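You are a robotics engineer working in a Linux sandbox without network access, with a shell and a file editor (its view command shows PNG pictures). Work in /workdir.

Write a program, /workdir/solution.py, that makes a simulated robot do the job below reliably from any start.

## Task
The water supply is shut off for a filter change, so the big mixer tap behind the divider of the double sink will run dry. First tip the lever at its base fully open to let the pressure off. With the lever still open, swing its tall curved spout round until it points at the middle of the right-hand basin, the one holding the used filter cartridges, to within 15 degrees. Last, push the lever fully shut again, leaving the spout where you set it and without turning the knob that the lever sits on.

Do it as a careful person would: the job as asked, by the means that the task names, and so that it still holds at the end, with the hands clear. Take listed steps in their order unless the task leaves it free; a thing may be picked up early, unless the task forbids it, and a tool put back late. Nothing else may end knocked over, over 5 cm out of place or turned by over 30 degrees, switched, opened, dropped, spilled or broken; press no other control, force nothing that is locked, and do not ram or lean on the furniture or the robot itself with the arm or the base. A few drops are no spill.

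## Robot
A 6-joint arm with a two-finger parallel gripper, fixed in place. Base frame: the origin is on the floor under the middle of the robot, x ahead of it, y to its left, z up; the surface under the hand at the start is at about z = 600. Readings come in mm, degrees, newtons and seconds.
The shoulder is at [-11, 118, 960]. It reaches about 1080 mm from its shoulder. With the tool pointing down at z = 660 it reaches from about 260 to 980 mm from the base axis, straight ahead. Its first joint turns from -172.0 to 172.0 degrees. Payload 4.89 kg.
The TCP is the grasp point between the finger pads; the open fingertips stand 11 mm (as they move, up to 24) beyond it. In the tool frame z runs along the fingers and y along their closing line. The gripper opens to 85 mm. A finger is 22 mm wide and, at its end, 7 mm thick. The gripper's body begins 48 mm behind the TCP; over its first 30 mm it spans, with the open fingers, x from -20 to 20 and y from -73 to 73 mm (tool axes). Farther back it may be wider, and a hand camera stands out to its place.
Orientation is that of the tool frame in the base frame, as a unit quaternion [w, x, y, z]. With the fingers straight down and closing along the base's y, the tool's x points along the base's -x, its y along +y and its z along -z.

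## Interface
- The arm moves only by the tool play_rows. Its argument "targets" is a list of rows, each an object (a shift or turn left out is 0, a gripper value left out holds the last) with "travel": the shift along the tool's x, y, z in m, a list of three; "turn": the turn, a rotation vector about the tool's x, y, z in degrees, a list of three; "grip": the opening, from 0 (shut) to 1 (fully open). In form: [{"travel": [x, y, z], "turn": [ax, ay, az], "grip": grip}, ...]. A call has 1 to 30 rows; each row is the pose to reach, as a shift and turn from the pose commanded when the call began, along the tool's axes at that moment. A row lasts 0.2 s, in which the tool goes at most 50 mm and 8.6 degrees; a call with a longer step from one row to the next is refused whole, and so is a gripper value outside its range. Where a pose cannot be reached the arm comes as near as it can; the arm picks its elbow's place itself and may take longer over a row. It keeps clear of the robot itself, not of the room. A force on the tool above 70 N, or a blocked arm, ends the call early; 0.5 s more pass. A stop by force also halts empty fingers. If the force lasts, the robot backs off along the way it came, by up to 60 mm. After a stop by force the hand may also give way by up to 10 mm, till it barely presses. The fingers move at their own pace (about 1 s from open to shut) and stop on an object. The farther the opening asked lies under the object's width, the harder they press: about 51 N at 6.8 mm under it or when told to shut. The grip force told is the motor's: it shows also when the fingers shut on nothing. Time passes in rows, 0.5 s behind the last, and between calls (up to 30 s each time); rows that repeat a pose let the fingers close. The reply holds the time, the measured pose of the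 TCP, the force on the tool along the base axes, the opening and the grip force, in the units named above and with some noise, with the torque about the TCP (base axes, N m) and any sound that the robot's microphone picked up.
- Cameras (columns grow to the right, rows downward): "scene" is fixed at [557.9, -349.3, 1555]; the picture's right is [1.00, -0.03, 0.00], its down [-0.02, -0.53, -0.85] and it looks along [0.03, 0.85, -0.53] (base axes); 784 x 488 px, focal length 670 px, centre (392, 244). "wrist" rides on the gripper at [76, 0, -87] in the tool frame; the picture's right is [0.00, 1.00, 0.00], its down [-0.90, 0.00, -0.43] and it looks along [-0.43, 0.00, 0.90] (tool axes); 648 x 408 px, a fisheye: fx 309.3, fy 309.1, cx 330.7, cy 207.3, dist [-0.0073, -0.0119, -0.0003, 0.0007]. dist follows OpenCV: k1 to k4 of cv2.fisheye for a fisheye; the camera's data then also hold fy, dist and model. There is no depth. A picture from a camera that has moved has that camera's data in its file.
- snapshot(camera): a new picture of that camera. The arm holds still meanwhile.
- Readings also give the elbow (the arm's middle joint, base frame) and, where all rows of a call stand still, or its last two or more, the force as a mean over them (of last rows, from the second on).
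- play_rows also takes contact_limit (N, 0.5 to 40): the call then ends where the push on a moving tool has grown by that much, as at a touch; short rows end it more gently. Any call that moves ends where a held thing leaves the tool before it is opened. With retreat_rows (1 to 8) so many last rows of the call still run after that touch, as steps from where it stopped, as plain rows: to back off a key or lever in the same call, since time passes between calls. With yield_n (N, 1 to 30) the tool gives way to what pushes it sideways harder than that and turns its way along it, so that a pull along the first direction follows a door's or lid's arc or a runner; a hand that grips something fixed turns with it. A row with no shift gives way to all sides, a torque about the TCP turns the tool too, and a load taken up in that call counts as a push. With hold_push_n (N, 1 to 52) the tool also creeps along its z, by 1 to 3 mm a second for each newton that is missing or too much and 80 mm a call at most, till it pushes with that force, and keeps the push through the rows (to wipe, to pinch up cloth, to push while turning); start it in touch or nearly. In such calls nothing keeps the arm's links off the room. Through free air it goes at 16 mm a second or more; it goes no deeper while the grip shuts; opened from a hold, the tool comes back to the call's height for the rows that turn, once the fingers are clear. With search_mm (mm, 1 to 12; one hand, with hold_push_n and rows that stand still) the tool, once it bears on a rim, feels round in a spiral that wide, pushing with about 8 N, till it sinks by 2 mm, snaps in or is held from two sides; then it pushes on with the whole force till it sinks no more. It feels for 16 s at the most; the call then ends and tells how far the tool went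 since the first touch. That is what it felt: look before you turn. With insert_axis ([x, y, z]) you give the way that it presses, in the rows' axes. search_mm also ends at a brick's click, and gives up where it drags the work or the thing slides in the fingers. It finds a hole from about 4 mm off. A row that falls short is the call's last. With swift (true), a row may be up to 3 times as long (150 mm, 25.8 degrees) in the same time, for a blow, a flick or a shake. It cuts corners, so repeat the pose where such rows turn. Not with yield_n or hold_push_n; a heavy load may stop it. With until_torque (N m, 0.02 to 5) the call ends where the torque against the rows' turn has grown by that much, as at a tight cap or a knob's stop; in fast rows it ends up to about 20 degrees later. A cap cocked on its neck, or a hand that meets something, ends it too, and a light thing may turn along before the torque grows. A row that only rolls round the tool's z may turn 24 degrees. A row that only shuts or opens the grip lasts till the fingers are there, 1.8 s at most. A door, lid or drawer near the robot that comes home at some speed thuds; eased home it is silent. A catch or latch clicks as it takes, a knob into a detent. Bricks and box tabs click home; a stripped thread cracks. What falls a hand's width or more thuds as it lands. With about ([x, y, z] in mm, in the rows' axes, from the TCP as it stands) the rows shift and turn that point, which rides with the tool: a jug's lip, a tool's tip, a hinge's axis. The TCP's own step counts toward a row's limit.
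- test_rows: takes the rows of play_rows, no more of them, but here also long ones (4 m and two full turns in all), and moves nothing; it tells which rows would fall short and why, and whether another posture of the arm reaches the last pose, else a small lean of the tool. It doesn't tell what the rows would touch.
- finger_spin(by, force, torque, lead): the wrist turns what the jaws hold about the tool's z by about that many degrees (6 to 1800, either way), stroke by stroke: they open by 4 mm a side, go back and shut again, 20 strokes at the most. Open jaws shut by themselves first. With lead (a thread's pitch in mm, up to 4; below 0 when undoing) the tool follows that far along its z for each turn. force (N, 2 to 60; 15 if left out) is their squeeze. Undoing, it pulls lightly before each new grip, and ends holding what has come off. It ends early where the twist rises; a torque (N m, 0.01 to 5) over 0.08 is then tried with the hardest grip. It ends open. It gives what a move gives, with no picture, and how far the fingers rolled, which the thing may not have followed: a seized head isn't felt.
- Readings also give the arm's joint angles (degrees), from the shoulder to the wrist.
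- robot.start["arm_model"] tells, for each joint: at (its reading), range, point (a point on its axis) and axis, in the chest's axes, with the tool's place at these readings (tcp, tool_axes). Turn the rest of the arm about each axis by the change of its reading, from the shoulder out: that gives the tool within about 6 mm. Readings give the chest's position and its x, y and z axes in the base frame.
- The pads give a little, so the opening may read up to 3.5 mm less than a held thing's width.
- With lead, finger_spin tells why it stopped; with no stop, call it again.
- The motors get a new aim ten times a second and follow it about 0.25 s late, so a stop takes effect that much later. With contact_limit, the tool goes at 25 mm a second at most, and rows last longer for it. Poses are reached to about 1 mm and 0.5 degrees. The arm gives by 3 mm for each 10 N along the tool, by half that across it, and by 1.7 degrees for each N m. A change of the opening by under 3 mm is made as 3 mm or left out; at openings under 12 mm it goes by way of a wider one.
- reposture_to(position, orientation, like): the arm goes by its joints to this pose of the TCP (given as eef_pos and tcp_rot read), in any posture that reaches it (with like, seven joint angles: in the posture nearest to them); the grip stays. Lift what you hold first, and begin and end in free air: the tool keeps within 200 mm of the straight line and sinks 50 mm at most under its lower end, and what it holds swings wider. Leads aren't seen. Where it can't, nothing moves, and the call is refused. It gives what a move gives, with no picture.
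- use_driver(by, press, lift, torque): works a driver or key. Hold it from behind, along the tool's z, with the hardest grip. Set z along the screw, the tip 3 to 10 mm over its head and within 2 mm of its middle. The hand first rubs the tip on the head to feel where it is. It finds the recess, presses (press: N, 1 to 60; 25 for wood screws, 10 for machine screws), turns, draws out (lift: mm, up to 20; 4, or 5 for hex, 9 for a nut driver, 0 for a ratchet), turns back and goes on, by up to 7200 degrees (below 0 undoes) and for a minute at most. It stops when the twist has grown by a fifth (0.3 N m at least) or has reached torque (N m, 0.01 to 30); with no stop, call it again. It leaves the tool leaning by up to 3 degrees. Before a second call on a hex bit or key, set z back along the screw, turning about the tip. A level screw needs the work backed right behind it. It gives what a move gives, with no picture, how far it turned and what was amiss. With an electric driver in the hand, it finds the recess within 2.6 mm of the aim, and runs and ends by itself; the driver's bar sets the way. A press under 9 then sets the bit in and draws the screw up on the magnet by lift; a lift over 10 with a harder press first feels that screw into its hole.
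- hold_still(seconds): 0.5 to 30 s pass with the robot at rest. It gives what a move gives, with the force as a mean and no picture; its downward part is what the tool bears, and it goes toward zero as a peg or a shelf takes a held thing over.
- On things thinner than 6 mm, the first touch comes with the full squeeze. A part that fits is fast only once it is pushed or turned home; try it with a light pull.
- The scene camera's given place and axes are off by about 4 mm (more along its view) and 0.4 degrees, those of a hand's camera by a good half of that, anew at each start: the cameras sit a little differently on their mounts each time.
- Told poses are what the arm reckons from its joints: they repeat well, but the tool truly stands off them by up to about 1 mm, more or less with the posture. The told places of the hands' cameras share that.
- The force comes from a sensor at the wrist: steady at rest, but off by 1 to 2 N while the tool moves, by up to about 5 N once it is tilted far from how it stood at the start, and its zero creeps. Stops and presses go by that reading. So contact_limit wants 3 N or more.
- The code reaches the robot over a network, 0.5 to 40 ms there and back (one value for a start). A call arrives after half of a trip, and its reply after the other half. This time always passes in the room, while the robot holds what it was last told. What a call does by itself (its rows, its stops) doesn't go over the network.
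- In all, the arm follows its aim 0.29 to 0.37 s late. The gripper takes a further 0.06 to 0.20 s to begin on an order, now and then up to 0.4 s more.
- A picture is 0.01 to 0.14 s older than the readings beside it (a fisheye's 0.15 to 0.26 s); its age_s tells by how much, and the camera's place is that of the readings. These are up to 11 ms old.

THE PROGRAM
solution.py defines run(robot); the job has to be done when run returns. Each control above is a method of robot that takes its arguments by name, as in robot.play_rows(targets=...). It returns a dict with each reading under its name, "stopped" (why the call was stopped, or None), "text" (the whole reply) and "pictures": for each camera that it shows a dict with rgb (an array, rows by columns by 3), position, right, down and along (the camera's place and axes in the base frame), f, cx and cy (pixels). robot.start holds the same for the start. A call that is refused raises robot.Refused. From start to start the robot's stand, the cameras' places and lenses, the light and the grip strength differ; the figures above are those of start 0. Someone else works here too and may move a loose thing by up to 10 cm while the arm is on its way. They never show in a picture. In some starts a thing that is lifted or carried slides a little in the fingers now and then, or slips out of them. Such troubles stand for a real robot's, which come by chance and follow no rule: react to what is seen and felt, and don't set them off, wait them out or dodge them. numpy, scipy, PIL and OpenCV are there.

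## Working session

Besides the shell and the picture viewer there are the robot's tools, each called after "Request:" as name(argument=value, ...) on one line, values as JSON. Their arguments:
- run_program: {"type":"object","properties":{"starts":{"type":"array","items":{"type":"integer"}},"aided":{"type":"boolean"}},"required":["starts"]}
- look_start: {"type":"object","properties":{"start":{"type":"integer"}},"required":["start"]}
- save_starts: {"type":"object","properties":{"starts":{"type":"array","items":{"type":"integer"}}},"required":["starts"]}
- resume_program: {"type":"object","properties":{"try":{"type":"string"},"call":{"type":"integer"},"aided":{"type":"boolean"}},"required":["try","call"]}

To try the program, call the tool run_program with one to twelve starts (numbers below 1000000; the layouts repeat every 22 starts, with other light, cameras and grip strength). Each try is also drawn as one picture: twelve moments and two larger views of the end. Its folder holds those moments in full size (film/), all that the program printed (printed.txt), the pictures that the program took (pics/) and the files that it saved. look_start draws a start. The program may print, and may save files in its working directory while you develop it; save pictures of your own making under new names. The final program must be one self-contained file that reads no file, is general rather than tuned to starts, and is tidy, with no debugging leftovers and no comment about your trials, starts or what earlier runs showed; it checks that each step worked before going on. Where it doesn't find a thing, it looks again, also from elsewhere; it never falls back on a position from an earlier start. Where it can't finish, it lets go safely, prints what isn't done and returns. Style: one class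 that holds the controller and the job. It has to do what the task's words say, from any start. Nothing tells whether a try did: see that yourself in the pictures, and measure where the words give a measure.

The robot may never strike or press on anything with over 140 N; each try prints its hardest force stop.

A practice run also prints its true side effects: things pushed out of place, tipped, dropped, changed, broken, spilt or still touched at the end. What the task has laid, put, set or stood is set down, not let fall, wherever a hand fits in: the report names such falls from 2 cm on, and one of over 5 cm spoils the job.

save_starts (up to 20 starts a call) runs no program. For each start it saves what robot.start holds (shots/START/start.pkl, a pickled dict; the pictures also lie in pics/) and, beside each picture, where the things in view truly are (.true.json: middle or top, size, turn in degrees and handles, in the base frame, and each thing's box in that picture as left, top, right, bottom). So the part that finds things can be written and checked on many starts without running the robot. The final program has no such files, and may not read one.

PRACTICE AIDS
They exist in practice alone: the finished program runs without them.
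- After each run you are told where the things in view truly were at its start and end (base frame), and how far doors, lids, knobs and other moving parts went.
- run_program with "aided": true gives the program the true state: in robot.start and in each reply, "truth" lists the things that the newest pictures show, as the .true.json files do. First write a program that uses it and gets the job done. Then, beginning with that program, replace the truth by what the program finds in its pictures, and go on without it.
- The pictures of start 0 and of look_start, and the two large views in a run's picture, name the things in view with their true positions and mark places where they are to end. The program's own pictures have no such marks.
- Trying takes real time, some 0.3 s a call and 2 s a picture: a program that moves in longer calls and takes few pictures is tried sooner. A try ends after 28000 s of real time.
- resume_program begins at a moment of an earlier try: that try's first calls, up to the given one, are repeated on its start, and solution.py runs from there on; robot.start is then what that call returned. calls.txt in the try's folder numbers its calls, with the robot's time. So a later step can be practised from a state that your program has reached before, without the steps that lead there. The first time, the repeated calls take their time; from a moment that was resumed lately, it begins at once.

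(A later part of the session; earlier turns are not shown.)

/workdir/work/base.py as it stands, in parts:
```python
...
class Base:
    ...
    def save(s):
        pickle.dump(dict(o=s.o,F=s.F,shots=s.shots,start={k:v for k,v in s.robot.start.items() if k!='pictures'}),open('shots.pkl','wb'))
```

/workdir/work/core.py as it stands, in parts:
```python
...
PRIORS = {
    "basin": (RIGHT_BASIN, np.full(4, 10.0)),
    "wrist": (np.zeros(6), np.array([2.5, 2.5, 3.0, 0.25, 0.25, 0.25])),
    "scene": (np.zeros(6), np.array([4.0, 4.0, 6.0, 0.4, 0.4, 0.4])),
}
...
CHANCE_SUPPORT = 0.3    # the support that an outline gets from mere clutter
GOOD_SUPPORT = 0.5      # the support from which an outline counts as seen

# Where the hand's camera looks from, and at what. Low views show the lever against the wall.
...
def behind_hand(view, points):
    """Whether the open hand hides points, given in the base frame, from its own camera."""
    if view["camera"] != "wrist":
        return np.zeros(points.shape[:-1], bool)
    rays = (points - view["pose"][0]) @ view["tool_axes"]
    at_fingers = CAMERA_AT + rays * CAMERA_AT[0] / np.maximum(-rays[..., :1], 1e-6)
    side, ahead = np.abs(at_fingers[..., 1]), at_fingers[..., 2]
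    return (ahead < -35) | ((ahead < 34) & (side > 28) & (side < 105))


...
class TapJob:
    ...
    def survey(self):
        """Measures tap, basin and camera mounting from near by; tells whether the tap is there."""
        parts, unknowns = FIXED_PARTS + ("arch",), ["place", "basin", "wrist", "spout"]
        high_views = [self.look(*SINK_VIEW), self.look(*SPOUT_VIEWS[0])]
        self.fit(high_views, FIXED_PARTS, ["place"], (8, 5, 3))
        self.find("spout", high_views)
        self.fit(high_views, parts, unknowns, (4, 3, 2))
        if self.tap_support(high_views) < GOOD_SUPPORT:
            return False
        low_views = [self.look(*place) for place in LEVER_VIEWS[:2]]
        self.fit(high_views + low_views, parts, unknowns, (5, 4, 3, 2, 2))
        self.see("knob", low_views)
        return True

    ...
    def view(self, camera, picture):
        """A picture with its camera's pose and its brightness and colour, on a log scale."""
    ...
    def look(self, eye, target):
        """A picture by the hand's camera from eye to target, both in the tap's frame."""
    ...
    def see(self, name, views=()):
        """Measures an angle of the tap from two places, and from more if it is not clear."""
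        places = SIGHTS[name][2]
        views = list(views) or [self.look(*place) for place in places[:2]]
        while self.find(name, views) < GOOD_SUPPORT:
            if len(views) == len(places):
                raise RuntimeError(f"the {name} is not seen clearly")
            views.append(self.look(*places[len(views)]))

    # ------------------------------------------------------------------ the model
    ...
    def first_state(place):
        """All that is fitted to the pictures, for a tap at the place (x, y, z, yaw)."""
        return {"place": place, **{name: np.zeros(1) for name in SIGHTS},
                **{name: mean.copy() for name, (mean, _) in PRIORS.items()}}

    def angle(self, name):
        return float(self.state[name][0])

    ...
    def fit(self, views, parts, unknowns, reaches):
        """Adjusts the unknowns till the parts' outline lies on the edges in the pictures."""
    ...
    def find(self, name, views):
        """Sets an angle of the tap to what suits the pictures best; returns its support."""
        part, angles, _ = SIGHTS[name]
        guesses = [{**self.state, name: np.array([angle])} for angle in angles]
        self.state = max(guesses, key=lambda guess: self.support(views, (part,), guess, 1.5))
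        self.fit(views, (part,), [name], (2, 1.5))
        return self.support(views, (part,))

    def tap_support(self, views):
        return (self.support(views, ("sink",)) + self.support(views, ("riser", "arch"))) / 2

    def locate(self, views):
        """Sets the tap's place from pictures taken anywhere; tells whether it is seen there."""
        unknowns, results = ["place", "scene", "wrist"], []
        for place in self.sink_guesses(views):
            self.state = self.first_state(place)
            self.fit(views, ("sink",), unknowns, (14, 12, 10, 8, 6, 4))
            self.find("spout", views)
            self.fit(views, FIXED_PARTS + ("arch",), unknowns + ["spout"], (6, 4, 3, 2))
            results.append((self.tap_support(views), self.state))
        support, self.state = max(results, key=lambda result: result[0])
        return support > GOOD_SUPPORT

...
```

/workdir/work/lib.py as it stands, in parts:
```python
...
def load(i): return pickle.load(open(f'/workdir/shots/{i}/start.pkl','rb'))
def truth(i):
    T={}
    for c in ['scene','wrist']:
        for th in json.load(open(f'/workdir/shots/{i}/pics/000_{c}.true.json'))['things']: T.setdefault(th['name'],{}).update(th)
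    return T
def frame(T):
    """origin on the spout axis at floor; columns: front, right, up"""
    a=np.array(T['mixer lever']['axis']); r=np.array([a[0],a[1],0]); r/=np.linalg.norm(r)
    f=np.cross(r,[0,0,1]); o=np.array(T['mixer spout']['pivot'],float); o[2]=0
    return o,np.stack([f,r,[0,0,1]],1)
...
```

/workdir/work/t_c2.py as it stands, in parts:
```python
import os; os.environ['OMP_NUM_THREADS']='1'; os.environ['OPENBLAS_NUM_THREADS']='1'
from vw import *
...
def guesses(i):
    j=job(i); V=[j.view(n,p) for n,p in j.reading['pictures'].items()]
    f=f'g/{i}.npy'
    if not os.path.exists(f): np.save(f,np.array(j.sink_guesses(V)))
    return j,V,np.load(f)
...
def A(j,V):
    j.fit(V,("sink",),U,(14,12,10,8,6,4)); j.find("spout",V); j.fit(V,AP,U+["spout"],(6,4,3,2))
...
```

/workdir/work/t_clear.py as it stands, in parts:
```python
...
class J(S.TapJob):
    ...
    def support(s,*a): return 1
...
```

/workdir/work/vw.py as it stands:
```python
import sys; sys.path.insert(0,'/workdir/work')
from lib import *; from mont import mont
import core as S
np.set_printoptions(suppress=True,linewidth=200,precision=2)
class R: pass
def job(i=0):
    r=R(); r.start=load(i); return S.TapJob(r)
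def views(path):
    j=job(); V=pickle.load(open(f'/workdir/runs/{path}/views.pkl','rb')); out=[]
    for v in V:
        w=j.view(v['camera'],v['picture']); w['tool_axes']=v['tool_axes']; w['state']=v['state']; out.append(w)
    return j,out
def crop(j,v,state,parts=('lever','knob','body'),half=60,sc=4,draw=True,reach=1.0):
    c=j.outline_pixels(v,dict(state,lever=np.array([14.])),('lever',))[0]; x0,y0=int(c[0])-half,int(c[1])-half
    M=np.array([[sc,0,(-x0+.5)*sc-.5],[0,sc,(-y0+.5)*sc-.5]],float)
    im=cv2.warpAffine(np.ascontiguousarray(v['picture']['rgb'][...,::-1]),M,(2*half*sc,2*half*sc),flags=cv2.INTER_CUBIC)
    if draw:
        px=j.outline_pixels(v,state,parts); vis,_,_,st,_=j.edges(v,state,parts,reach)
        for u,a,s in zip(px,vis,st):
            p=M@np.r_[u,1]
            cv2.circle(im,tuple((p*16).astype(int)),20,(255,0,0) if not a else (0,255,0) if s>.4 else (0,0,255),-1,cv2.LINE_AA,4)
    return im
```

View /workdir/work/v.png

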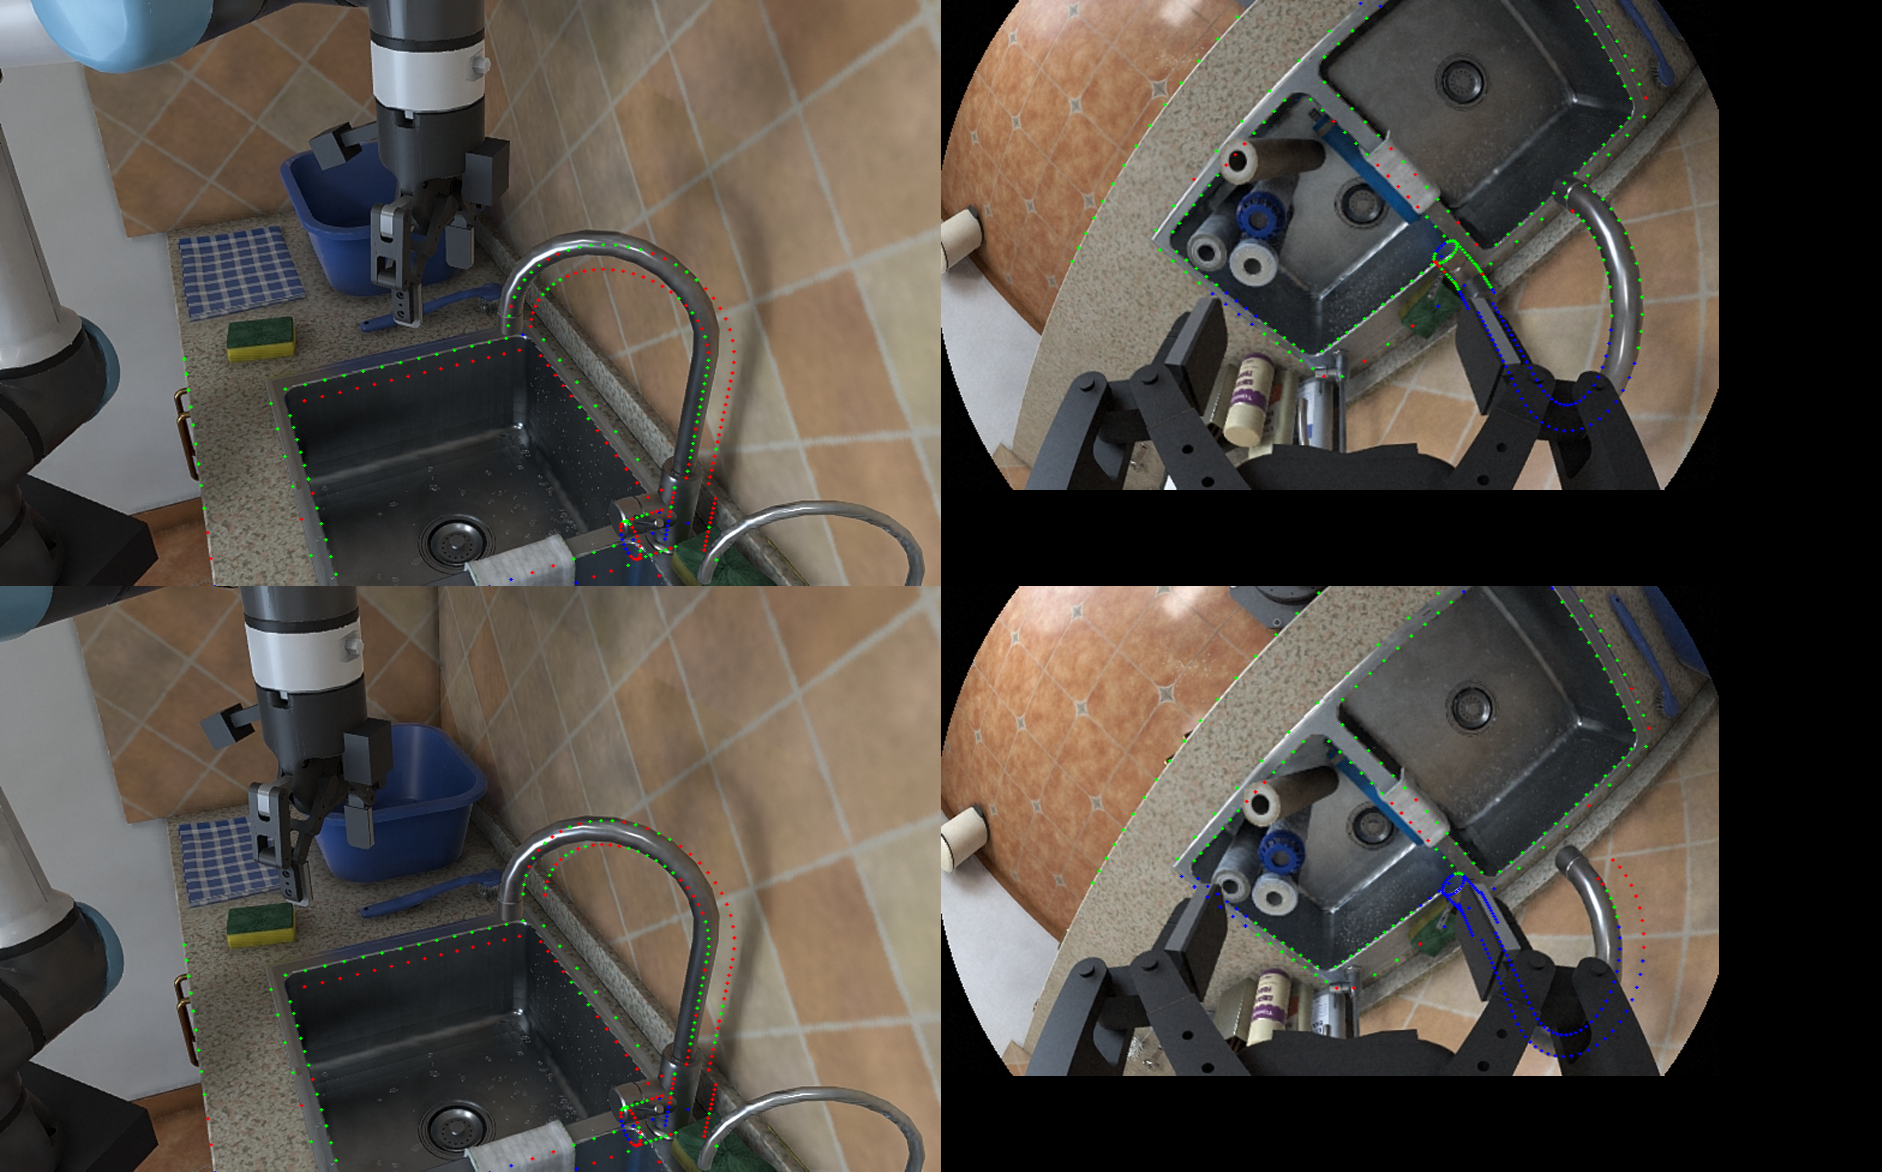

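```bash
cd /workdir/work; cat > t_c3.py <<'EOF'
from t_c2 import *
S.PRIORS['wrist'][1][2]=4.0
def one(i):
    j,V,G=guesses(i); out=[]
    for g in G:
        j.state=j.first_state(g.copy()); A(j,V)
        out.append([j.support(W,p) for W in (V,V[:1],V[1:]) for p in (("sink",),("riser","arch"))]+[j.support(V,AP)])
    return out
if __name__=='__main__':
    from multiprocessing import Pool
    ids=sorted(int(a) for a in os.listdir('../shots'))
    with Pool(2) as p: R=np.array(p.map(one,ids))
    np.save('R.npy',R)
    for n,x in dict(sink=R[...,0],half=R[...,:2].mean(-1),w31=R[...,0]*.75+R[...,1]*.25,allp=R[...,6],best=np.maximum(R[...,2:4].mean(-1),R[...,4:6].mean(-1))).items():
        print(n,np.sort(x[:,0])[:4],np.sort(x[:,1:].ravel())[-4:])
EOF
python3 t_c3.py
```

```text
sink [0.51 0.56 0.56 0.56] [0.46 0.46 0.47 0.5 ]
half [0.49 0.57 0.58 0.58] [0.41 0.41 0.42 0.42]
w31 [0.53 0.56 0.58 0.58] [0.42 0.44 0.44 0.46]
allp [0.49 0.56 0.56 0.57] [0.41 0.42 0.43 0.43]
best [0.57 0.6  0.6  0.61] [0.43 0.43 0.44 0.48]
```

```bash
cd /workdir/work; python3 - <<'EOF'
s=open('core.py').read()
def rep(a,b):
    global s
    assert s.count(a)==1,(s.count(a),a)
    s=s.replace(a,b)
rep("results.append((self.tap_support(views), self.state))","results.append((max(self.tap_support([view]) for view in views), self.state))")
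rep("np.array([2.5, 2.5, 3.0, 0.25","np.array([2.5, 2.5, 4.0, 0.25")
open('core.py','w').write(s)
EOF
cat core.py debug_tail.py > ../solution.py
```

```text
(no output)
```

Request:
run_program(starts=[100,101,102,103,104,105,106,107,108])

```text
start 100: the program ran to its end; ended at 162 s after 123 calls; force stops 0; side effects: none; picture: runs/010_start100/film.png
truly, at the start (base frame, mm): mixer lever middle [781.0, 303.0, 876.0], turned to 0.0 degrees (shut 0.0, open 28.0); mixer spout middle [718.0, 363.0, 1089.0], turned to 0.0 degrees (shut 0.0, open 80.0)
truly, at the end (base frame, mm): mixer lever middle [780.0, 303.0, 876.0], turned to -0.0 degrees (shut 0.0, open 28.0); mixer spout middle [788.0, 284.0, 1089.0], turned to 78.2 degrees (shut 0.0, open 80.0)
truly, parts that move: mixer lever turns from 0 (shut) to 28 (open) degrees: 0 at the start, 0 to 28 on the way, -0 at the end; mixer spout turns from 0 (shut) to 80 (open) degrees: 0 at the start, 0 to 78.3 on the way, 78.2 at the end; mixer heat knob turns from 0 (shut) to 96 (open) degrees: -0 at the start, -0 to 0.5 on the way, 0.5 at the end; drinking tap lever turns from 0 (shut) to 90 (open) degrees: 0 at the start, 0 to 0 on the way, 0 at the end
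Done: the lever was opened and shut again, the spout is 0.3 degrees off the basin's middle, and the knob has turned by 1.2.

start 101: the program ran to its end; ended at 156 s after 121 calls; force stops 0; side effects: none; picture: runs/010_start101/film.png
truly, at the start (base frame, mm): mixer lever middle [710.0, 303.0, 876.0], turned to 0.0 degrees (shut 0.0, open 28.0); mixer spout middle [647.0, 363.0, 1089.0], turned to 0.0 degrees (shut 0.0, open 80.0)
truly, at the end (base frame, mm): mixer lever middle [710.0, 303.0, 876.0], turned to -0.0 degrees (shut 0.0, open 28.0); mixer spout middle [718.0, 284.0, 1089.0], turned to 78.7 degrees (shut 0.0, open 80.0)
truly, parts that move: mixer lever turns from 0 (shut) to 28 (open) degrees: 0 at the start, 0 to 28 on the way, -0 at the end; mixer spout turns from 0 (shut) to 80 (open) degrees: 0 at the start, -0.2 to 78.7 on the way, 78.7 at the end; mixer heat knob turns from 0 (shut) to 96 (open) degrees: -0 at the start, -0 to 0.9 on the way, 0.9 at the end; drinking tap lever turns from 0 (shut) to 90 (open) degrees: 0 at the start, 0 to 0 on the way, 0 at the end
Done: the lever was opened and shut again, the spout is 0.2 degrees off the basin's middle, and the knob has turned by 0.8.

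start 102: the program ran to its end; ended at 157 s after 120 calls; force stops 0; side effects: none; picture: runs/010_start102/film.png
truly, at the start (base frame, mm): mixer lever middle [303.0, -781.0, 876.0], turned to 0.0 degrees (shut 0.0, open 28.0); mixer spout middle [363.0, -718.0, 1089.0], turned to 0.0 degrees (shut 0.0, open 80.0)
truly, at the end (base frame, mm): mixer lever middle [303.0, -781.0, 876.0], turned to -0.0 degrees (shut 0.0, open 28.0); mixer spout middle [283.0, -790.0, 1089.0], turned to 79.1 degrees (shut 0.0, open 80.0)
truly, parts that move: mixer lever turns from 0 (shut) to 28 (open) degrees: 0 at the start, 0 to 28 on the way, -0 at the end; mixer spout turns from 0 (shut) to 80 (open) degrees: 0 at the start, -0.1 to 79.1 on the way, 79.1 at the end; mixer heat knob turns from 0 (shut) to 96 (open) degrees: -0 at the start, -0 to 0.3 on the way, 0.1 at the end; drinking tap lever turns from 0 (shut) to 90 (open) degrees: 0 at the start, 0 to 0 on the way, 0 at the end
Done: the lever was opened and shut again, the spout is 0.6 degrees off the basin's middle, and the knob has turned by 0.1.

start 103: the program ran to its end; ended at 160 s after 122 calls; force stops 0; side effects: none; picture: runs/010_start103/film.png
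truly, at the start (base frame, mm): mixer lever middle [710.0, 303.0, 876.0], turned to 0.0 degrees (shut 0.0, open 28.0); mixer spout middle [647.0, 363.0, 1089.0], turned to 0.0 degrees (shut 0.0, open 80.0)
truly, at the end (base frame, mm): mixer lever middle [710.0, 303.0, 876.0], turned to 0.0 degrees (shut 0.0, open 28.0); mixer spout middle [719.0, 283.0, 1089.0], turned to 78.9 degrees (shut 0.0, open 80.0)
truly, parts that move: mixer lever turns from 0 (shut) to 28 (open) degrees: 0 at the start, 0 to 28 on the way, 0 at the end; mixer spout turns from 0 (shut) to 80 (open) degrees: 0 at the start, -0.6 to 78.9 on the way, 78.9 at the end; mixer heat knob turns from 0 (shut) to 96 (open) degrees: -0 at the start, -0 to 1.3 on the way, 0.1 at the end; drinking tap lever turns from 0 (shut) to 90 (open) degrees: 0 at the start, 0 to 0 on the way, 0 at the end
Done: the lever was opened and shut again, the spout is 0.7 degrees off the basin's middle, and the knob has turned by 0.2.

start 104: the program ran to its end; ended at 163 s after 120 calls; force stops 0; side effects: none; picture: runs/010_start104/film.png
truly, at the start (base frame, mm): mixer lever middle [303.0, -781.0, 876.0], turned to 0.0 degrees (shut 0.0, open 28.0); mixer spout middle [363.0, -718.0, 1089.0], turned to 0.0 degrees (shut 0.0, open 80.0)
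truly, at the end (base frame, mm): mixer lever middle [303.0, -781.0, 876.0], turned to -0.0 degrees (shut 0.0, open 28.0); mixer spout middle [284.0, -788.0, 1089.0], turned to 78.1 degrees (shut 0.0, open 80.0)
truly, parts that move: mixer lever turns from 0 (shut) to 28 (open) degrees: 0 at the start, 0 to 28 on the way, -0 at the end; mixer spout turns from 0 (shut) to 80 (open) degrees: 0 at the start, -0.4 to 78.1 on the way, 78.1 at the end; mixer heat knob turns from 0 (shut) to 96 (open) degrees: -0 at the start, -0 to 0.4 on the way, 0.1 at the end; drinking tap lever turns from 0 (shut) to 90 (open) degrees: 0 at the start, 0 to 0 on the way, 0 at the end
Done: the lever was opened and shut again, the spout is 0.1 degrees off the basin's middle, and the knob has turned by 0.4.

start 105: the program ran to its end; ended at 168 s after 122 calls; force stops 0; side effects: none; picture: runs/010_start105/film.png
truly, at the start (base frame, mm): mixer lever middle [710.0, 303.0, 876.0], turned to 0.0 degrees (shut 0.0, open 28.0); mixer spout middle [647.0, 363.0, 1089.0], turned to 0.0 degrees (shut 0.0, open 80.0)
truly, at the end (base frame, mm): mixer lever middle [709.0, 303.0, 876.0], turned to -0.0 degrees (shut 0.0, open 28.0); mixer spout middle [719.0, 284.0, 1089.0], turned to 78.9 degrees (shut 0.0, open 80.0)
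truly, parts that move: mixer lever turns from 0 (shut) to 28 (open) degrees: 0 at the start, 0 to 28 on the way, -0 at the end; mixer spout turns from 0 (shut) to 80 (open) degrees: 0 at the start, 0 to 79.1 on the way, 78.9 at the end; mixer heat knob turns from 0 (shut) to 96 (open) degrees: -0 at the start, -0 to 1.3 on the way, 1.3 at the end; drinking tap lever turns from 0 (shut) to 90 (open) degrees: 0 at the start, 0 to 0 on the way, 0 at the end
Done: the lever was opened and shut again, the spout is 0.1 degrees off the basin's middle, and the knob has turned by 1.4.

start 106: the program ran to its end; ended at 160 s after 121 calls; force stops 0; side effects: none; picture: runs/010_start106/film.png
truly, at the start (base frame, mm): mixer lever middle [303.0, -781.0, 876.0], turned to 0.0 degrees (shut 0.0, open 28.0); mixer spout middle [363.0, -718.0, 1089.0], turned to 0.0 degrees (shut 0.0, open 80.0)
truly, at the end (base frame, mm): mixer lever middle [303.0, -781.0, 876.0], turned to -0.0 degrees (shut 0.0, open 28.0); mixer spout middle [283.0, -789.0, 1089.0], turned to 78.7 degrees (shut 0.0, open 80.0)
truly, parts that move: mixer lever turns from 0 (shut) to 28 (open) degrees: 0 at the start, 0 to 28 on the way, -0 at the end; mixer spout turns from 0 (shut) to 80 (open) degrees: 0 at the start, -0.2 to 78.9 on the way, 78.7 at the end; mixer heat knob turns from 0 (shut) to 96 (open) degrees: -0 at the start, -0 to 0.4 on the way, 0.4 at the end; drinking tap lever turns from 0 (shut) to 90 (open) degrees: 0 at the start, 0 to 0 on the way, 0 at the end
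Done: the lever was opened and shut again, the spout is 0.5 degrees off the basin's middle, and the knob has turned by 0.5.

start 107: the program ran to its end; ended at 160 s after 120 calls; force stops 0; side effects: none; picture: runs/010_start107/film.png
truly, at the start (base frame, mm): mixer lever middle [710.0, 303.0, 876.0], turned to 0.0 degrees (shut 0.0, open 28.0); mixer spout middle [647.0, 363.0, 1089.0], turned to 0.0 degrees (shut 0.0, open 80.0)
truly, at the end (base frame, mm): mixer lever middle [710.0, 303.0, 876.0], turned to -0.0 degrees (shut 0.0, open 28.0); mixer spout middle [718.0, 284.0, 1089.0], turned to 78.7 degrees (shut 0.0, open 80.0)
truly, parts that move: mixer lever turns from 0 (shut) to 28 (open) degrees: 0 at the start, 0 to 28 on the way, -0 at the end; mixer spout turns from 0 (shut) to 80 (open) degrees: 0 at the start, -0.1 to 78.8 on the way, 78.7 at the end; mixer heat knob turns from 0 (shut) to 96 (open) degrees: -0 at the start, -0 to 0.5 on the way, 0.5 at the end; drinking tap lever turns from 0 (shut) to 90 (open) degrees: 0 at the start, 0 to 0 on the way, 0 at the end
Done: the lever was opened and shut again, the spout is 0.4 degrees off the basin's middle, and the knob has turned by 0.7.

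start 108: the program ran to its end; ended at 158 s after 121 calls; force stops 0; side effects: none; picture: runs/010_start108/film.png
truly, at the start (base frame, mm): mixer lever middle [303.0, -781.0, 876.0], turned to 0.0 degrees (shut 0.0, open 28.0); mixer spout middle [363.0, -718.0, 1089.0], turned to 0.0 degrees (shut 0.0, open 80.0)
truly, at the end (base frame, mm): mixer lever middle [303.0, -781.0, 876.0], turned to -0.0 degrees (shut 0.0, open 28.0); mixer spout middle [283.0, -789.0, 1089.0], turned to 78.6 degrees (shut 0.0, open 80.0)
truly, parts that move: mixer lever turns from 0 (shut) to 28 (open) degrees: 0 at the start, 0 to 28 on the way, -0 at the end; mixer spout turns from 0 (shut) to 80 (open) degrees: 0 at the start, -0.1 to 78.6 on the way, 78.6 at the end; mixer heat knob turns from 0 (shut) to 96 (open) degrees: -0 at the start, -0 to 0.4 on the way, 0.2 at the end; drinking tap lever turns from 0 (shut) to 90 (open) degrees: 0 at the start, 0 to 0 on the way, 0 at the end
Done: the lever was opened and shut again, the spout is 0.1 degrees off the basin's middle, and the knob has turned by 0.2.
```

```bash
cd /workdir/runs; for i in 100 101 102 103 104 105 106 107 108; do echo "== $i: $(grep -E 'support|\] (lever|knob|spout)|SHORT' 010_start$i/log.txt | sed 's/^\[[ 0-9.]*\] //; s/ 2$//' | tr '\n' ';')"; grep survey 010_start$i/log.txt | sed 's/array//g' | cut -c22-190; grep -B2 'gap 3[0-9]' 010_start$i/log.txt | grep turn | cut -c10-45 | tr '\n' ';'; echo; done
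```

```text
== 100: tap support 0.71;spout [-43.] 0.43;tap support 0.55;knob [41.83] 0.67;lever [29.45] 0.77;spout [-42.39] 0.63;spout [36.35] 0.62;lever [29.05] 0.77;lever [-0.52] 0.67;knob [43.04] 0.7;spout [36.22] 0.59;
{'place': ([800.59, 366.32, 791.15, 225.38]), 'spout': ([-42.35]), 'lever': ([0.]), 'knob': ([41.83]), 'basin': ([ 42.26, 373.22, -11.04, 311.59]), 'wrist': ([ 0.06, -0.
  turn 33.0 come 29.1 push 11.8 [8.2;  turn 31.6 come 29.1 push 7.9 [4.  ;  turn 32.0 come 27.9 push 13.7 [-9.;  turn 30.4 come 27.9 push 11.8 [-8.;
== 101: tap support 0.66;tap support 0.6;spout [-42.51] 0.64;tap support 0.64;knob [43.46] 0.76;lever [30.] 0.67;spout [-42.39] 0.68;spout [36.15] 0.71;lever [31.81] 0.71;lever [-2.16] 0.75;knob [44.29] 0.74;spout [36.22] 0.65;
{'place': ([731.69, 367.08, 790.26, 225.18]), 'spout': ([-42.49]), 'lever': ([0.]), 'knob': ([43.46]), 'basin': ([ 38.07, 374.7 , -12.22, 311.99]), 'wrist': ([-0.88,  1.
  turn 33.0 come 28.7 push 9.3 [10.2;  turn 31.2 come 28.7 push 1.9 [ 2.4;  turn 31.0 come 27.6 push 14.7 [-12;  turn 30.1 come 27.6 push 11.5 [-9.;
== 102: tap support 0.72;tap support 0.48;spout [-42.77] 0.72;tap support 0.65;knob [42.62] 0.82;lever [31.03] 0.68;spout [-42.3] 0.7;spout [36.61] 0.73;lever [30.27] 0.76;lever [-0.67] 0.81;knob [42.75] 0.82;spout [36.62] 0.74;
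{'place': ([ 367.55, -803.23,  791.05,  135.1 ]), 'spout': ([-42.43]), 'lever': ([0.]), 'knob': ([42.62]), 'basin': ([ 38.73, 372.86, -12.12, 311.85]), 'wrist': ([ 0.72,
  turn 33.0 come 28.8 push 8.2 [-0.6;  turn 31.3 come 28.8 push 0.4 [-2.5;  turn 30.0 come 26.9 push 16.1 [-8.;  turn 29.4 come 26.9 push 12.5 [-7.;
== 103: tap support 0.67;tap support 0.57;spout [-42.56] 0.57;tap support 0.54;knob [43.18] 0.74;lever [31.13] 0.68;spout [-42.54] 0.6;spout [36.45] 0.62;lever [30.84] 0.61;lever [-0.89] 0.74;knob [43.43] 0.74;spout [36.59] 0.63;
{'place': ([732.93, 367.9 , 792.42, 225.17]), 'spout': ([-42.53]), 'lever': ([0.]), 'knob': ([43.18]), 'basin': ([ 40.1 , 374.15, -12.37, 311.87]), 'wrist': ([ 0.11,  1.
  turn 34.0 come 29.5 push 10.3 [10.;  turn 32.0 come 29.4 push 2.0 [ 2.3;  turn 30.0 come 26.5 push 17.4 [-14;  turn 29.0 come 26.5 push 12.5 [-10;
== 104: tap support 0.68;tap support 0.46;spout [-42.89] 0.62;tap support 0.57;knob [42.33] 0.73;lever [30.11] 0.79;spout [-42.4] 0.67;spout [35.89] 0.69;lever [30.34] 0.79;lever [-0.87] 0.76;knob [42.69] 0.79;spout [35.85] 0.69;
{'place': ([ 367.98, -800.95,  790.54,  135.09]), 'spout': ([-42.44]), 'lever': ([0.]), 'knob': ([42.33]), 'basin': ([ 40.37, 373.07, -11.91, 311.79]), 'wrist': ([ 0.26,
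  turn 32.0 come 28.1 push 9.1 [ 0.3;  turn 30.6 come 28.2 push 3.4 [-1.5;  turn 30.0 come 26.9 push 17.0 [-8.;  turn 29.4 come 26.8 push 12.2 [-5.;
== 105: tap support 0.66;tap support 0.66;spout [-42.52] 0.67;tap support 0.65;knob [43.07] 0.73;lever [29.06] 0.62;spout [-42.3] 0.7;spout [36.05] 0.71;lever [29.26] 0.6;lever [-2.37] 0.7;knob [44.5] 0.76;spout [36.01] 0.72;
{'place': ([733.26, 364.13, 790.37, 224.97]), 'spout': ([-42.46]), 'lever': ([0.]), 'knob': ([43.07]), 'basin': ([ 38.57, 374.54, -12.4 , 311.65]), 'wrist': ([-0.25, -0.
  turn 33.0 come 29.5 push 12.8 [12.;  turn 32.0 come 29.5 push 9.4 [ 9.9;  turn 32.0 come 27.9 push 16.3 [-13;  turn 30.4 come 28.0 push 11.7 [-8.;
== 106: tap support 0.69;spout [-42.94] 0.64;tap support 0.59;knob [42.92] 0.73;lever [30.67] 0.77;spout [-42.39] 0.67;spout [36.31] 0.69;lever [30.7] 0.77;lever [-0.15] 0.73;knob [43.43] 0.77;spout [36.39] 0.66;
{'place': ([ 367.43, -803.19,  790.35,  135.25]), 'spout': ([-42.36]), 'lever': ([0.]), 'knob': ([42.92]), 'basin': ([ 40.13, 374.6 , -12.17, 312.11]), 'wrist': ([-0.3 ,
  turn 33.0 come 29.1 push 8.5 [-3.1;  turn 31.6 come 29.0 push 3.8 [-3.8;  turn 30.0 come 27.1 push 16.9 [-8.;  turn 29.6 come 27.0 push 13.2 [-5.;
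== 107: tap support 0.67;tap support 0.61;spout [-42.49] 0.65;tap support 0.57;knob [42.57] 0.78;lever [30.51] 0.77;spout [-42.37] 0.66;spout [36.34] 0.67;lever [30.79] 0.76;lever [-1.25] 0.75;knob [43.26] 0.78;spout [36.33] 0.69;
{'place': ([731.09, 366.93, 790.25, 225.19]), 'spout': ([-42.29]), 'lever': ([0.]), 'knob': ([42.57]), 'basin': ([ 40.07, 373.41, -11.85, 312.04]), 'wrist': ([ 0.35,  0.
  turn 32.0 come 28.7 push 12.8 [10.;  turn 31.2 come 28.8 push 9.7 [7.3 ;  turn 30.0 come 27.6 push 14.7 [-11;  turn 30.0 come 27.6 push 14.6 [-10;
== 108: tap support 0.67;tap support 0.54;spout [-43.1] 0.6;tap support 0.62;knob [42.99] 0.71;lever [30.73] 0.77;spout [-42.46] 0.69;spout [35.93] 0.71;lever [30.61] 0.73;lever [-0.03] 0.74;knob [43.22] 0.77;spout [35.97] 0.72;
{'place': ([ 367.08, -802.52,  790.75,  135.2 ]), 'spout': ([-42.56]), 'lever': ([0.]), 'knob': ([42.99]), 'basin': ([ 39.6 , 373.64, -12.19, 311.37]), 'wrist': ([-0.51,
  turn 34.0 come 28.7 push 13.4 [  2;  turn 31.2 come 28.7 push 4.0 [ 2. ;  turn 30.0 come 27.5 push 12.8 [-6.;  turn 30.0 come 27.5 push 13.0 [-6.;
```

View /workdir/runs/010_start105/film.png

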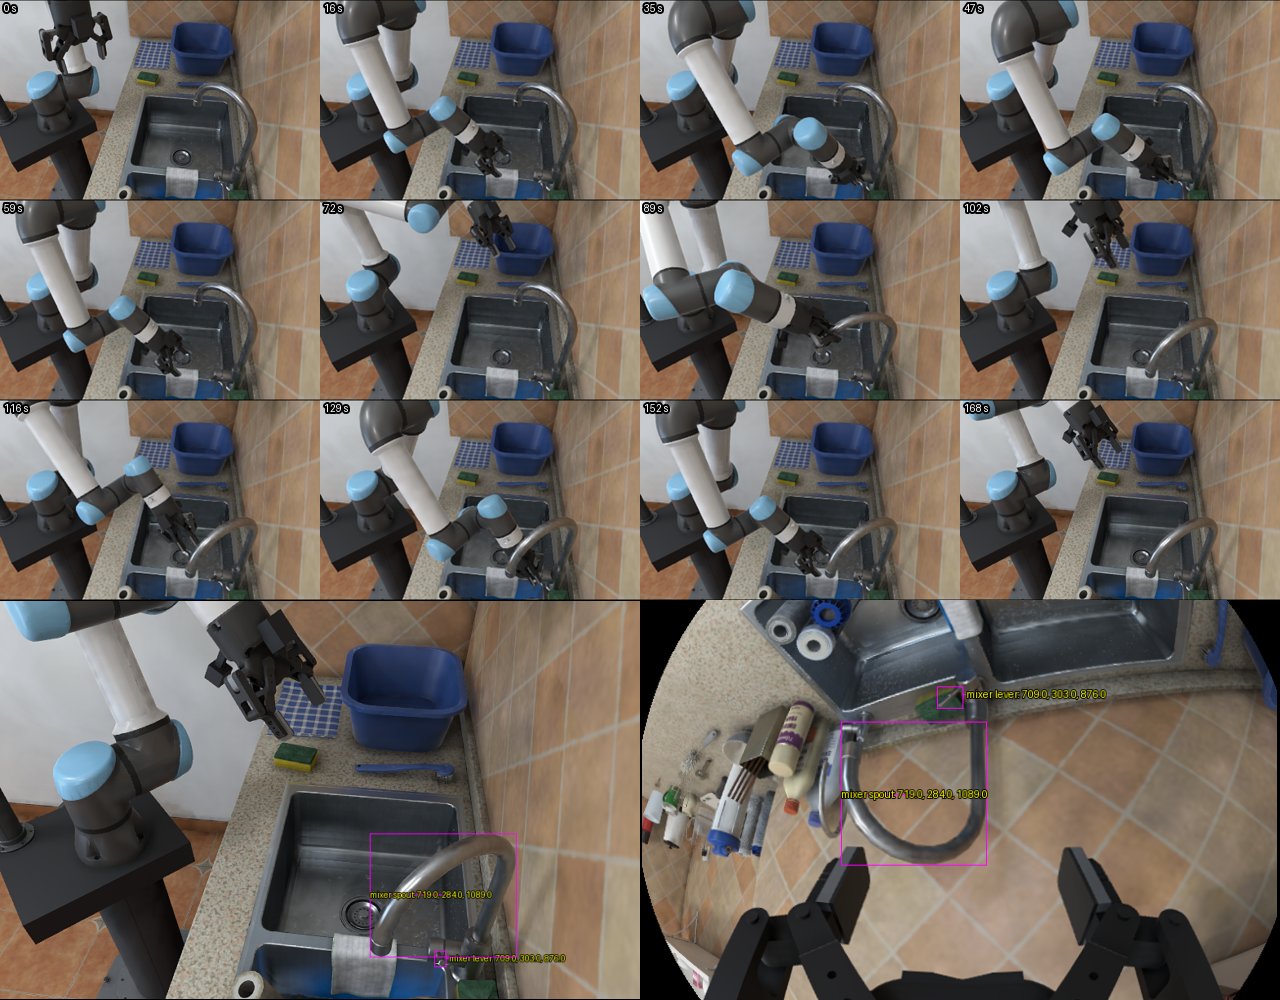

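```bash
cd /workdir/work; python3 - <<'EOF'
import numpy as np
R=np.load('R.npy'); w=R[:,0,4:6].mean(1); o=np.argsort(w)[:8]; print(o,w[o].round(2)); o=np.argsort(R[:,0,4])[:8]; print(o,R[o,0,4].round(2))
s=open('core.py').read()
def rep(a,b):
    global s
    assert s.count(a)==1,(s.count(a),a)
    s=s.replace(a,b)
rep('''GOOD_SUPPORT = 0.5      # the support from which an outline counts as seen
''','''LEAST_SUPPORT = 0.43    # the support below which an outline counts as not seen
GOOD_SUPPORT = 0.5      # the support from which no further look is needed
''')
rep("if self.tap_support(high_views) < GOOD_SUPPORT:","if self.tap_support(high_views) < LEAST_SUPPORT:")
rep('''        while self.find(name, views) < GOOD_SUPPORT:
            if len(views) == len(places):
                raise RuntimeError(f"the {name} is not seen clearly")
            views.append(self.look(*places[len(views)]))
''','''        while (support := self.find(name, views)) < GOOD_SUPPORT and len(views) < len(places):
            views.append(self.look(*places[len(views)]))
        if support < LEAST_SUPPORT:
            raise RuntimeError(f"the {name} is not seen")
''')
open('core.py','w').write(s)
EOF
cat > t_degrade.py <<'EOF'
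import os; os.environ['OMP_NUM_THREADS']='1'; os.environ['OPENBLAS_NUM_THREADS']='1'
from vw import *
cv2.setNumThreads(1)
def one(a):
    i,blur,gain,noise=a; rng=np.random.default_rng(i)
    j,V=views(f'010_start{i}'); o,F=frame(truth([0,1,2][0 if i==100 else 1 if i%2 else 2])); tr=np.r_[o[:2],790.4,np.degrees(np.arctan2(F[1,0],F[0,0]))%360]
    W=[]
    for v in V:
        im=np.float32(v['picture']['rgb'])
        if blur: im=cv2.GaussianBlur(im,(0,0),blur)
        w=j.view('wrist',dict(v['picture'],rgb=np.uint8(np.clip(im*gain+rng.normal(0,noise,im.shape),0,255)))); w['tool_axes']=v['tool_axes']; W.append(w)
    it=iter(W); j.look=lambda *a: next(it)
    j.state=j.first_state(tr+rng.normal(0,1,4)*[5,5,5,.3]); S.GOOD_SUPPORT=0; S.LEAST_SUPPORT=0
    j.survey(); out=[f"{a} err {(j.state['place']-tr).round(1)} tap {j.tap_support(W[:2]):.2f} knob {j.angle('knob'):.1f}"]
    for name,goal in (('lever',28),('spout',0),('spout',0),('lever',28),('lever',0),('knob',0)):
        s=j.find(name,[next(it),next(it)]); out.append(f"{name[0]} {j.angle(name):.1f}/{s:.2f}")
        if name=='lever': j.state['lever'][0]=goal
    return ' '.join(out)
if __name__=='__main__':
    from multiprocessing import Pool
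    with Pool(2) as p:
        for s in p.imap(one,[(i,*d) for d in ((0,1,0),(.8,.7,2),(0,1.5,4)) for i in range(100,109)]): print(s,flush=True)
EOF
python3 t_degrade.py
```

```text
[18 55 36 60  3  4 42 11] [0.4  0.41 0.41 0.44 0.44 0.44 0.44 0.44]
[63  9 51 18 55 36  1 22] [0.48 0.49 0.5  0.51 0.52 0.52 0.54 0.55]
(100, 0, 1, 0) err [-1.4 -0.7  1.   0.4] tap 0.55 knob 41.8 l 29.6/0.77 s -42.4/0.63 s 36.4/0.62 l 29.3/0.77 l -0.4/0.67 k 43.1/0.66
(101, 0, 1, 0) err [ 0.7  0.1 -0.2  0.2] tap 0.64 knob 43.4 l 29.9/0.68 s -42.4/0.69 s 36.2/0.71 l 31.1/0.75 l -2.2/0.73 k 44.3/0.73
(102, 0, 1, 0) err [ 1.6 -1.2  0.7  0.1] tap 0.61 knob 42.6 l 31.1/0.72 s -42.3/0.70 s 36.6/0.74 l 30.2/0.77 l -0.6/0.81 k 42.7/0.82
(103, 0, 1, 0) err [2.  0.9 2.  0.2] tap 0.54 knob 43.2 l 31.1/0.67 s -42.5/0.61 s 36.4/0.62 l 30.7/0.61 l -0.8/0.71 k 43.5/0.74
(104, 0, 1, 0) err [2.  0.9 0.2 0.1] tap 0.57 knob 42.3 l 30.0/0.79 s -42.4/0.67 s 35.9/0.70 l 30.3/0.79 l -0.9/0.76 k 42.6/0.73
(105, 0, 1, 0) err [-4.2  3.2 -0.3 -0.1] tap 0.40 knob 33.1 l 23.0/0.52 s -38.2/0.46 s 41.8/0.38 l 20.8/0.51 l -2.3/0.53 k 34.7/0.56
(106, 0, 1, 0) err [ 1.7 -1.3 -0.   0.2] tap 0.57 knob 42.8 l 30.7/0.77 s -42.4/0.67 s 36.3/0.68 l 30.5/0.77 l -0.4/0.73 k 43.4/0.77
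(107, 0, 1, 0) err [ 0.1 -0.1 -0.1  0.2] tap 0.57 knob 42.7 l 30.6/0.77 s -42.4/0.67 s 36.3/0.67 l 31.1/0.76 l -1.0/0.75 k 43.3/0.78
(108, 0, 1, 0) err [ 1.  -0.4  0.2  0.2] tap 0.61 knob 43.0 l 30.6/0.77 s -42.5/0.69 s 35.9/0.70 l 30.5/0.73 l -0.0/0.75 k 43.2/0.75
(100, 0.8, 0.7, 2) err [-1.8 -1.3  0.9  0.4] tap 0.46 knob 43.0 l 31.6/0.74 s -42.4/0.60 s 36.5/0.52 l 31.4/0.74 l -0.9/0.59 k 43.4/0.62
(101, 0.8, 0.7, 2) err [ 0.4  0.1 -0.6  0.2] tap 0.59 knob 43.7 l 31.0/0.56 s -42.4/0.62 s 36.2/0.65 l 30.4/0.63 l -2.1/0.73 k 44.5/0.71
(102, 0.8, 0.7, 2) err [ 1.5 -1.1  0.6  0.1] tap 0.58 knob 42.7 l 30.8/0.75 s -42.3/0.66 s 36.8/0.68 l 30.3/0.74 l -0.5/0.78 k 42.8/0.68
(103, 0.8, 0.7, 2) err [1.3 0.9 1.3 0.2] tap 0.51 knob 43.3 l 31.1/0.67 s -42.5/0.58 s 36.3/0.59 l 31.2/0.57 l -0.6/0.70 k 43.6/0.67
(104, 0.8, 0.7, 2) err [ 1.9  1.3 -0.5  0.1] tap 0.51 knob 42.4 l 30.2/0.76 s -42.4/0.63 s 35.9/0.65 l 30.4/0.76 l -0.9/0.67 k 42.8/0.71
(105, 0.8, 0.7, 2) err [-5.1  2.9 -0.8 -0.3] tap 0.40 knob 33.8 l 22.1/0.42 s -38.0/0.47 s 42.2/0.41 l 21.2/0.47 l -1.1/0.54 k 35.7/0.49
(106, 0.8, 0.7, 2) err [ 1.4 -1.2 -0.4  0.3] tap 0.54 knob 43.1 l 30.8/0.73 s -42.4/0.61 s 36.3/0.64 l 30.8/0.73 l -0.3/0.68 k 43.6/0.69
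(107, 0.8, 0.7, 2) err [ 0.1 -0.1 -0.5  0.2] tap 0.54 knob 42.8 l 30.7/0.72 s -42.4/0.63 s 36.4/0.64 l 31.1/0.74 l -1.3/0.63 k 43.5/0.71
(108, 0.8, 0.7, 2) err [1.  0.  0.3 0.2] tap 0.55 knob 43.0 l 30.9/0.73 s -42.5/0.65 s 36.0/0.67 l 30.3/0.72 l -0.1/0.69 k 43.3/0.70
(100, 0, 1.5, 4) err [-1.6 -0.7  0.1  0.4] tap 0.56 knob 41.5 l 28.8/0.78 s -42.4/0.62 s 36.6/0.60 l 28.5/0.77 l -0.4/0.69 k 41.7/0.75
(101, 0, 1.5, 4) err [ 0.6  0.2 -0.2  0.2] tap 0.63 knob 43.2 l 29.9/0.68 s -42.4/0.69 s 36.2/0.70 l 31.2/0.74 l -2.3/0.77 k 44.1/0.78
(102, 0, 1.5, 4) err [ 1.6 -1.1  0.6  0.1] tap 0.62 knob 42.5 l 30.8/0.81 s -42.3/0.71 s 36.7/0.73 l 30.1/0.79 l -0.5/0.82 k 42.4/0.83
(103, 0, 1.5, 4) err [1.9 1.  1.7 0.1] tap 0.55 knob 43.0 l 30.9/0.69 s -42.5/0.63 s 36.3/0.62 l 30.5/0.63 l -0.7/0.73 k 43.3/0.76
(104, 0, 1.5, 4) err [1.9 0.9 0.1 0.1] tap 0.56 knob 41.7 l 28.9/0.80 s -42.4/0.67 s 35.9/0.69 l 29.1/0.80 l -1.7/0.78 k 42.4/0.76
(105, 0, 1.5, 4) err [-3.7  2.6 -0.1 -0.3] tap 0.44 knob 33.8 l 24.8/0.52 s -38.1/0.49 s 42.1/0.42 l 21.4/0.52 l -2.4/0.56 k 34.9/0.56
(106, 0, 1.5, 4) err [ 1.6 -1.1 -0.1  0.3] tap 0.56 knob 42.4 l 30.2/0.77 s -42.4/0.66 s 36.2/0.68 l 30.2/0.77 l -0.4/0.75 k 43.1/0.73
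(107, 0, 1.5, 4) err [ 0.  -0.1 -0.4  0.2] tap 0.57 knob 41.9 l 29.1/0.72 s -42.4/0.67 s 36.4/0.67 l 29.7/0.77 l -2.0/0.79 k 42.9/0.79
(108, 0, 1.5, 4) err [ 1.2 -0.2  0.6  0.2] tap 0.59 knob 41.8 l 29.4/0.76 s -42.4/0.68 s 35.9/0.70 l 29.1/0.72 l -1.1/0.78 k 42.7/0.76
```

```bash
cd /workdir/work; cat > t_survey.py <<'EOF'
import os; os.environ['OMP_NUM_THREADS']='1'; os.environ['OPENBLAS_NUM_THREADS']='1'
from vw import *
cv2.setNumThreads(1)
P=S.FIXED_PARTS+("arch",); U=["place","basin","wrist","spout"]
def A(j,H):
    j.fit(H,S.FIXED_PARTS,["place"],(8,5,3)); j.find("spout",H); j.fit(H,P,U,(4,3,2))
def B(j,H):
    j.fit(H,("sink",),["place","wrist"],(14,12,10,8,6,4)); j.find("spout",H); j.fit(H,P,U,(6,4,3,2))
def C(j,H):
    j.fit(H,("sink",),["place"],(14,12,10,8,6,4)); j.find("spout",H); j.fit(H,P,U,(6,4,3,2))
def D(j,H):
    j.fit(H,P,["place","wrist"],(14,12,10,8,6,4)); j.find("spout",H); j.fit(H,P,U,(4,3,2))
def one(a):
    run,stand,seed=a; rng=np.random.default_rng(seed)
    j,V=views(run); V=V[4:] if run=='009_start15' else V
    o,F=frame(truth(stand)); tr=np.r_[o[:2],790.4,np.degrees(np.arctan2(F[1,0],F[0,0]))%360]
    d=rng.normal(0,1,4)*[7,7,7,.4]; out=[]
    for f in (A,B,C,D):
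        j.state=j.first_state(tr+d); j.state['spout'][0]=-42; f(j,V[:2]); s=j.tap_support(V[:2])
        j.fit(V[:4],P,U,(5,4,3,2,2)); k=j.find('knob',V[2:4])
        out.append([s,j.tap_support(V[:2]),np.linalg.norm((j.state['place']-tr)[:3]),j.angle('knob'),k,j.support(V[2:4],('body','knob')),np.linalg.norm(d[:3])])
    return out
if __name__=='__main__':
    from multiprocessing import Pool
    runs=[(f'010_start{i}',0 if i==100 else 1 if i%2 else 2) for i in range(100,109)]+[('009_start15',1),('009_start2',2)]
    jobs=[(*r,100*n+k) for n,r in enumerate(runs) for k in range(8)]
    with Pool(2) as p: R=np.array(p.map(one,jobs))
    for k,n in enumerate('ABCD'):
        bad=(abs(R[:,k,3]-42.5)>2.5)|(R[:,k,2]>4.5)
        print(n,bad.sum(),len(bad),'good: min',R[~bad,k].min(0),'mean',R[~bad,k].mean(0))
        for b in np.flatnonzero(bad)[:8]: print('    ',jobs[b][0],R[b,k])
EOF
time python3 t_survey.py
```

```text
A 18 88 good: min [ 0.51  0.53  0.21 41.72  0.65  0.51  1.8 ] mean [ 0.6   0.59  1.97 42.69  0.75  0.59  9.49]
     010_start100 [ 0.44  0.44 23.62 58.95  0.3   0.23 23.08]
     010_start100 [ 0.41  0.41  9.71 47.16  0.55  0.3  22.99]
     010_start101 [ 0.35  0.34 20.51 88.75  0.48  0.23 17.13]
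     010_start101 [ 0.47  0.49 12.08 50.67  0.48  0.28 12.67]
     010_start101 [ 0.44  0.46  8.75 33.13  0.47  0.31 16.44]
     010_start101 [ 0.49  0.49 12.29 50.9   0.46  0.27 13.48]
     010_start103 [ 0.4   0.39 17.22 43.71  0.52  0.17 15.26]
     010_start104 [ 0.39  0.39 19.7  45.96  0.48  0.2  19.51]
B 0 88 good: min [ 0.53  0.54  0.2  41.74  0.64  0.52  1.8 ] mean [ 0.61  0.6   1.94 42.71  0.75  0.58 10.79]
C 0 88 good: min [ 0.53  0.54  0.18 41.75  0.65  0.53  1.8 ] mean [ 0.61  0.6   1.92 42.72  0.75  0.58 10.79]
D 4 88 good: min [ 0.53  0.54  0.18 41.71  0.64  0.53  1.8 ] mean [ 0.61  0.6   1.9  42.72  0.75  0.59 10.4 ]
     010_start100 [ 0.41  0.41 25.25  5.14  0.28  0.25 23.08]
     010_start104 [ 0.41  0.4  14.34 41.12  0.58  0.23 19.51]
     010_start105 [ 0.39  0.37 15.46 27.76  0.48  0.23 15.18]
     010_start108 [ 0.5   0.5  10.74 40.57  0.55  0.45 18.73]
real	3m3.389s
user	5m59.232s
sys	0m1.890s
```

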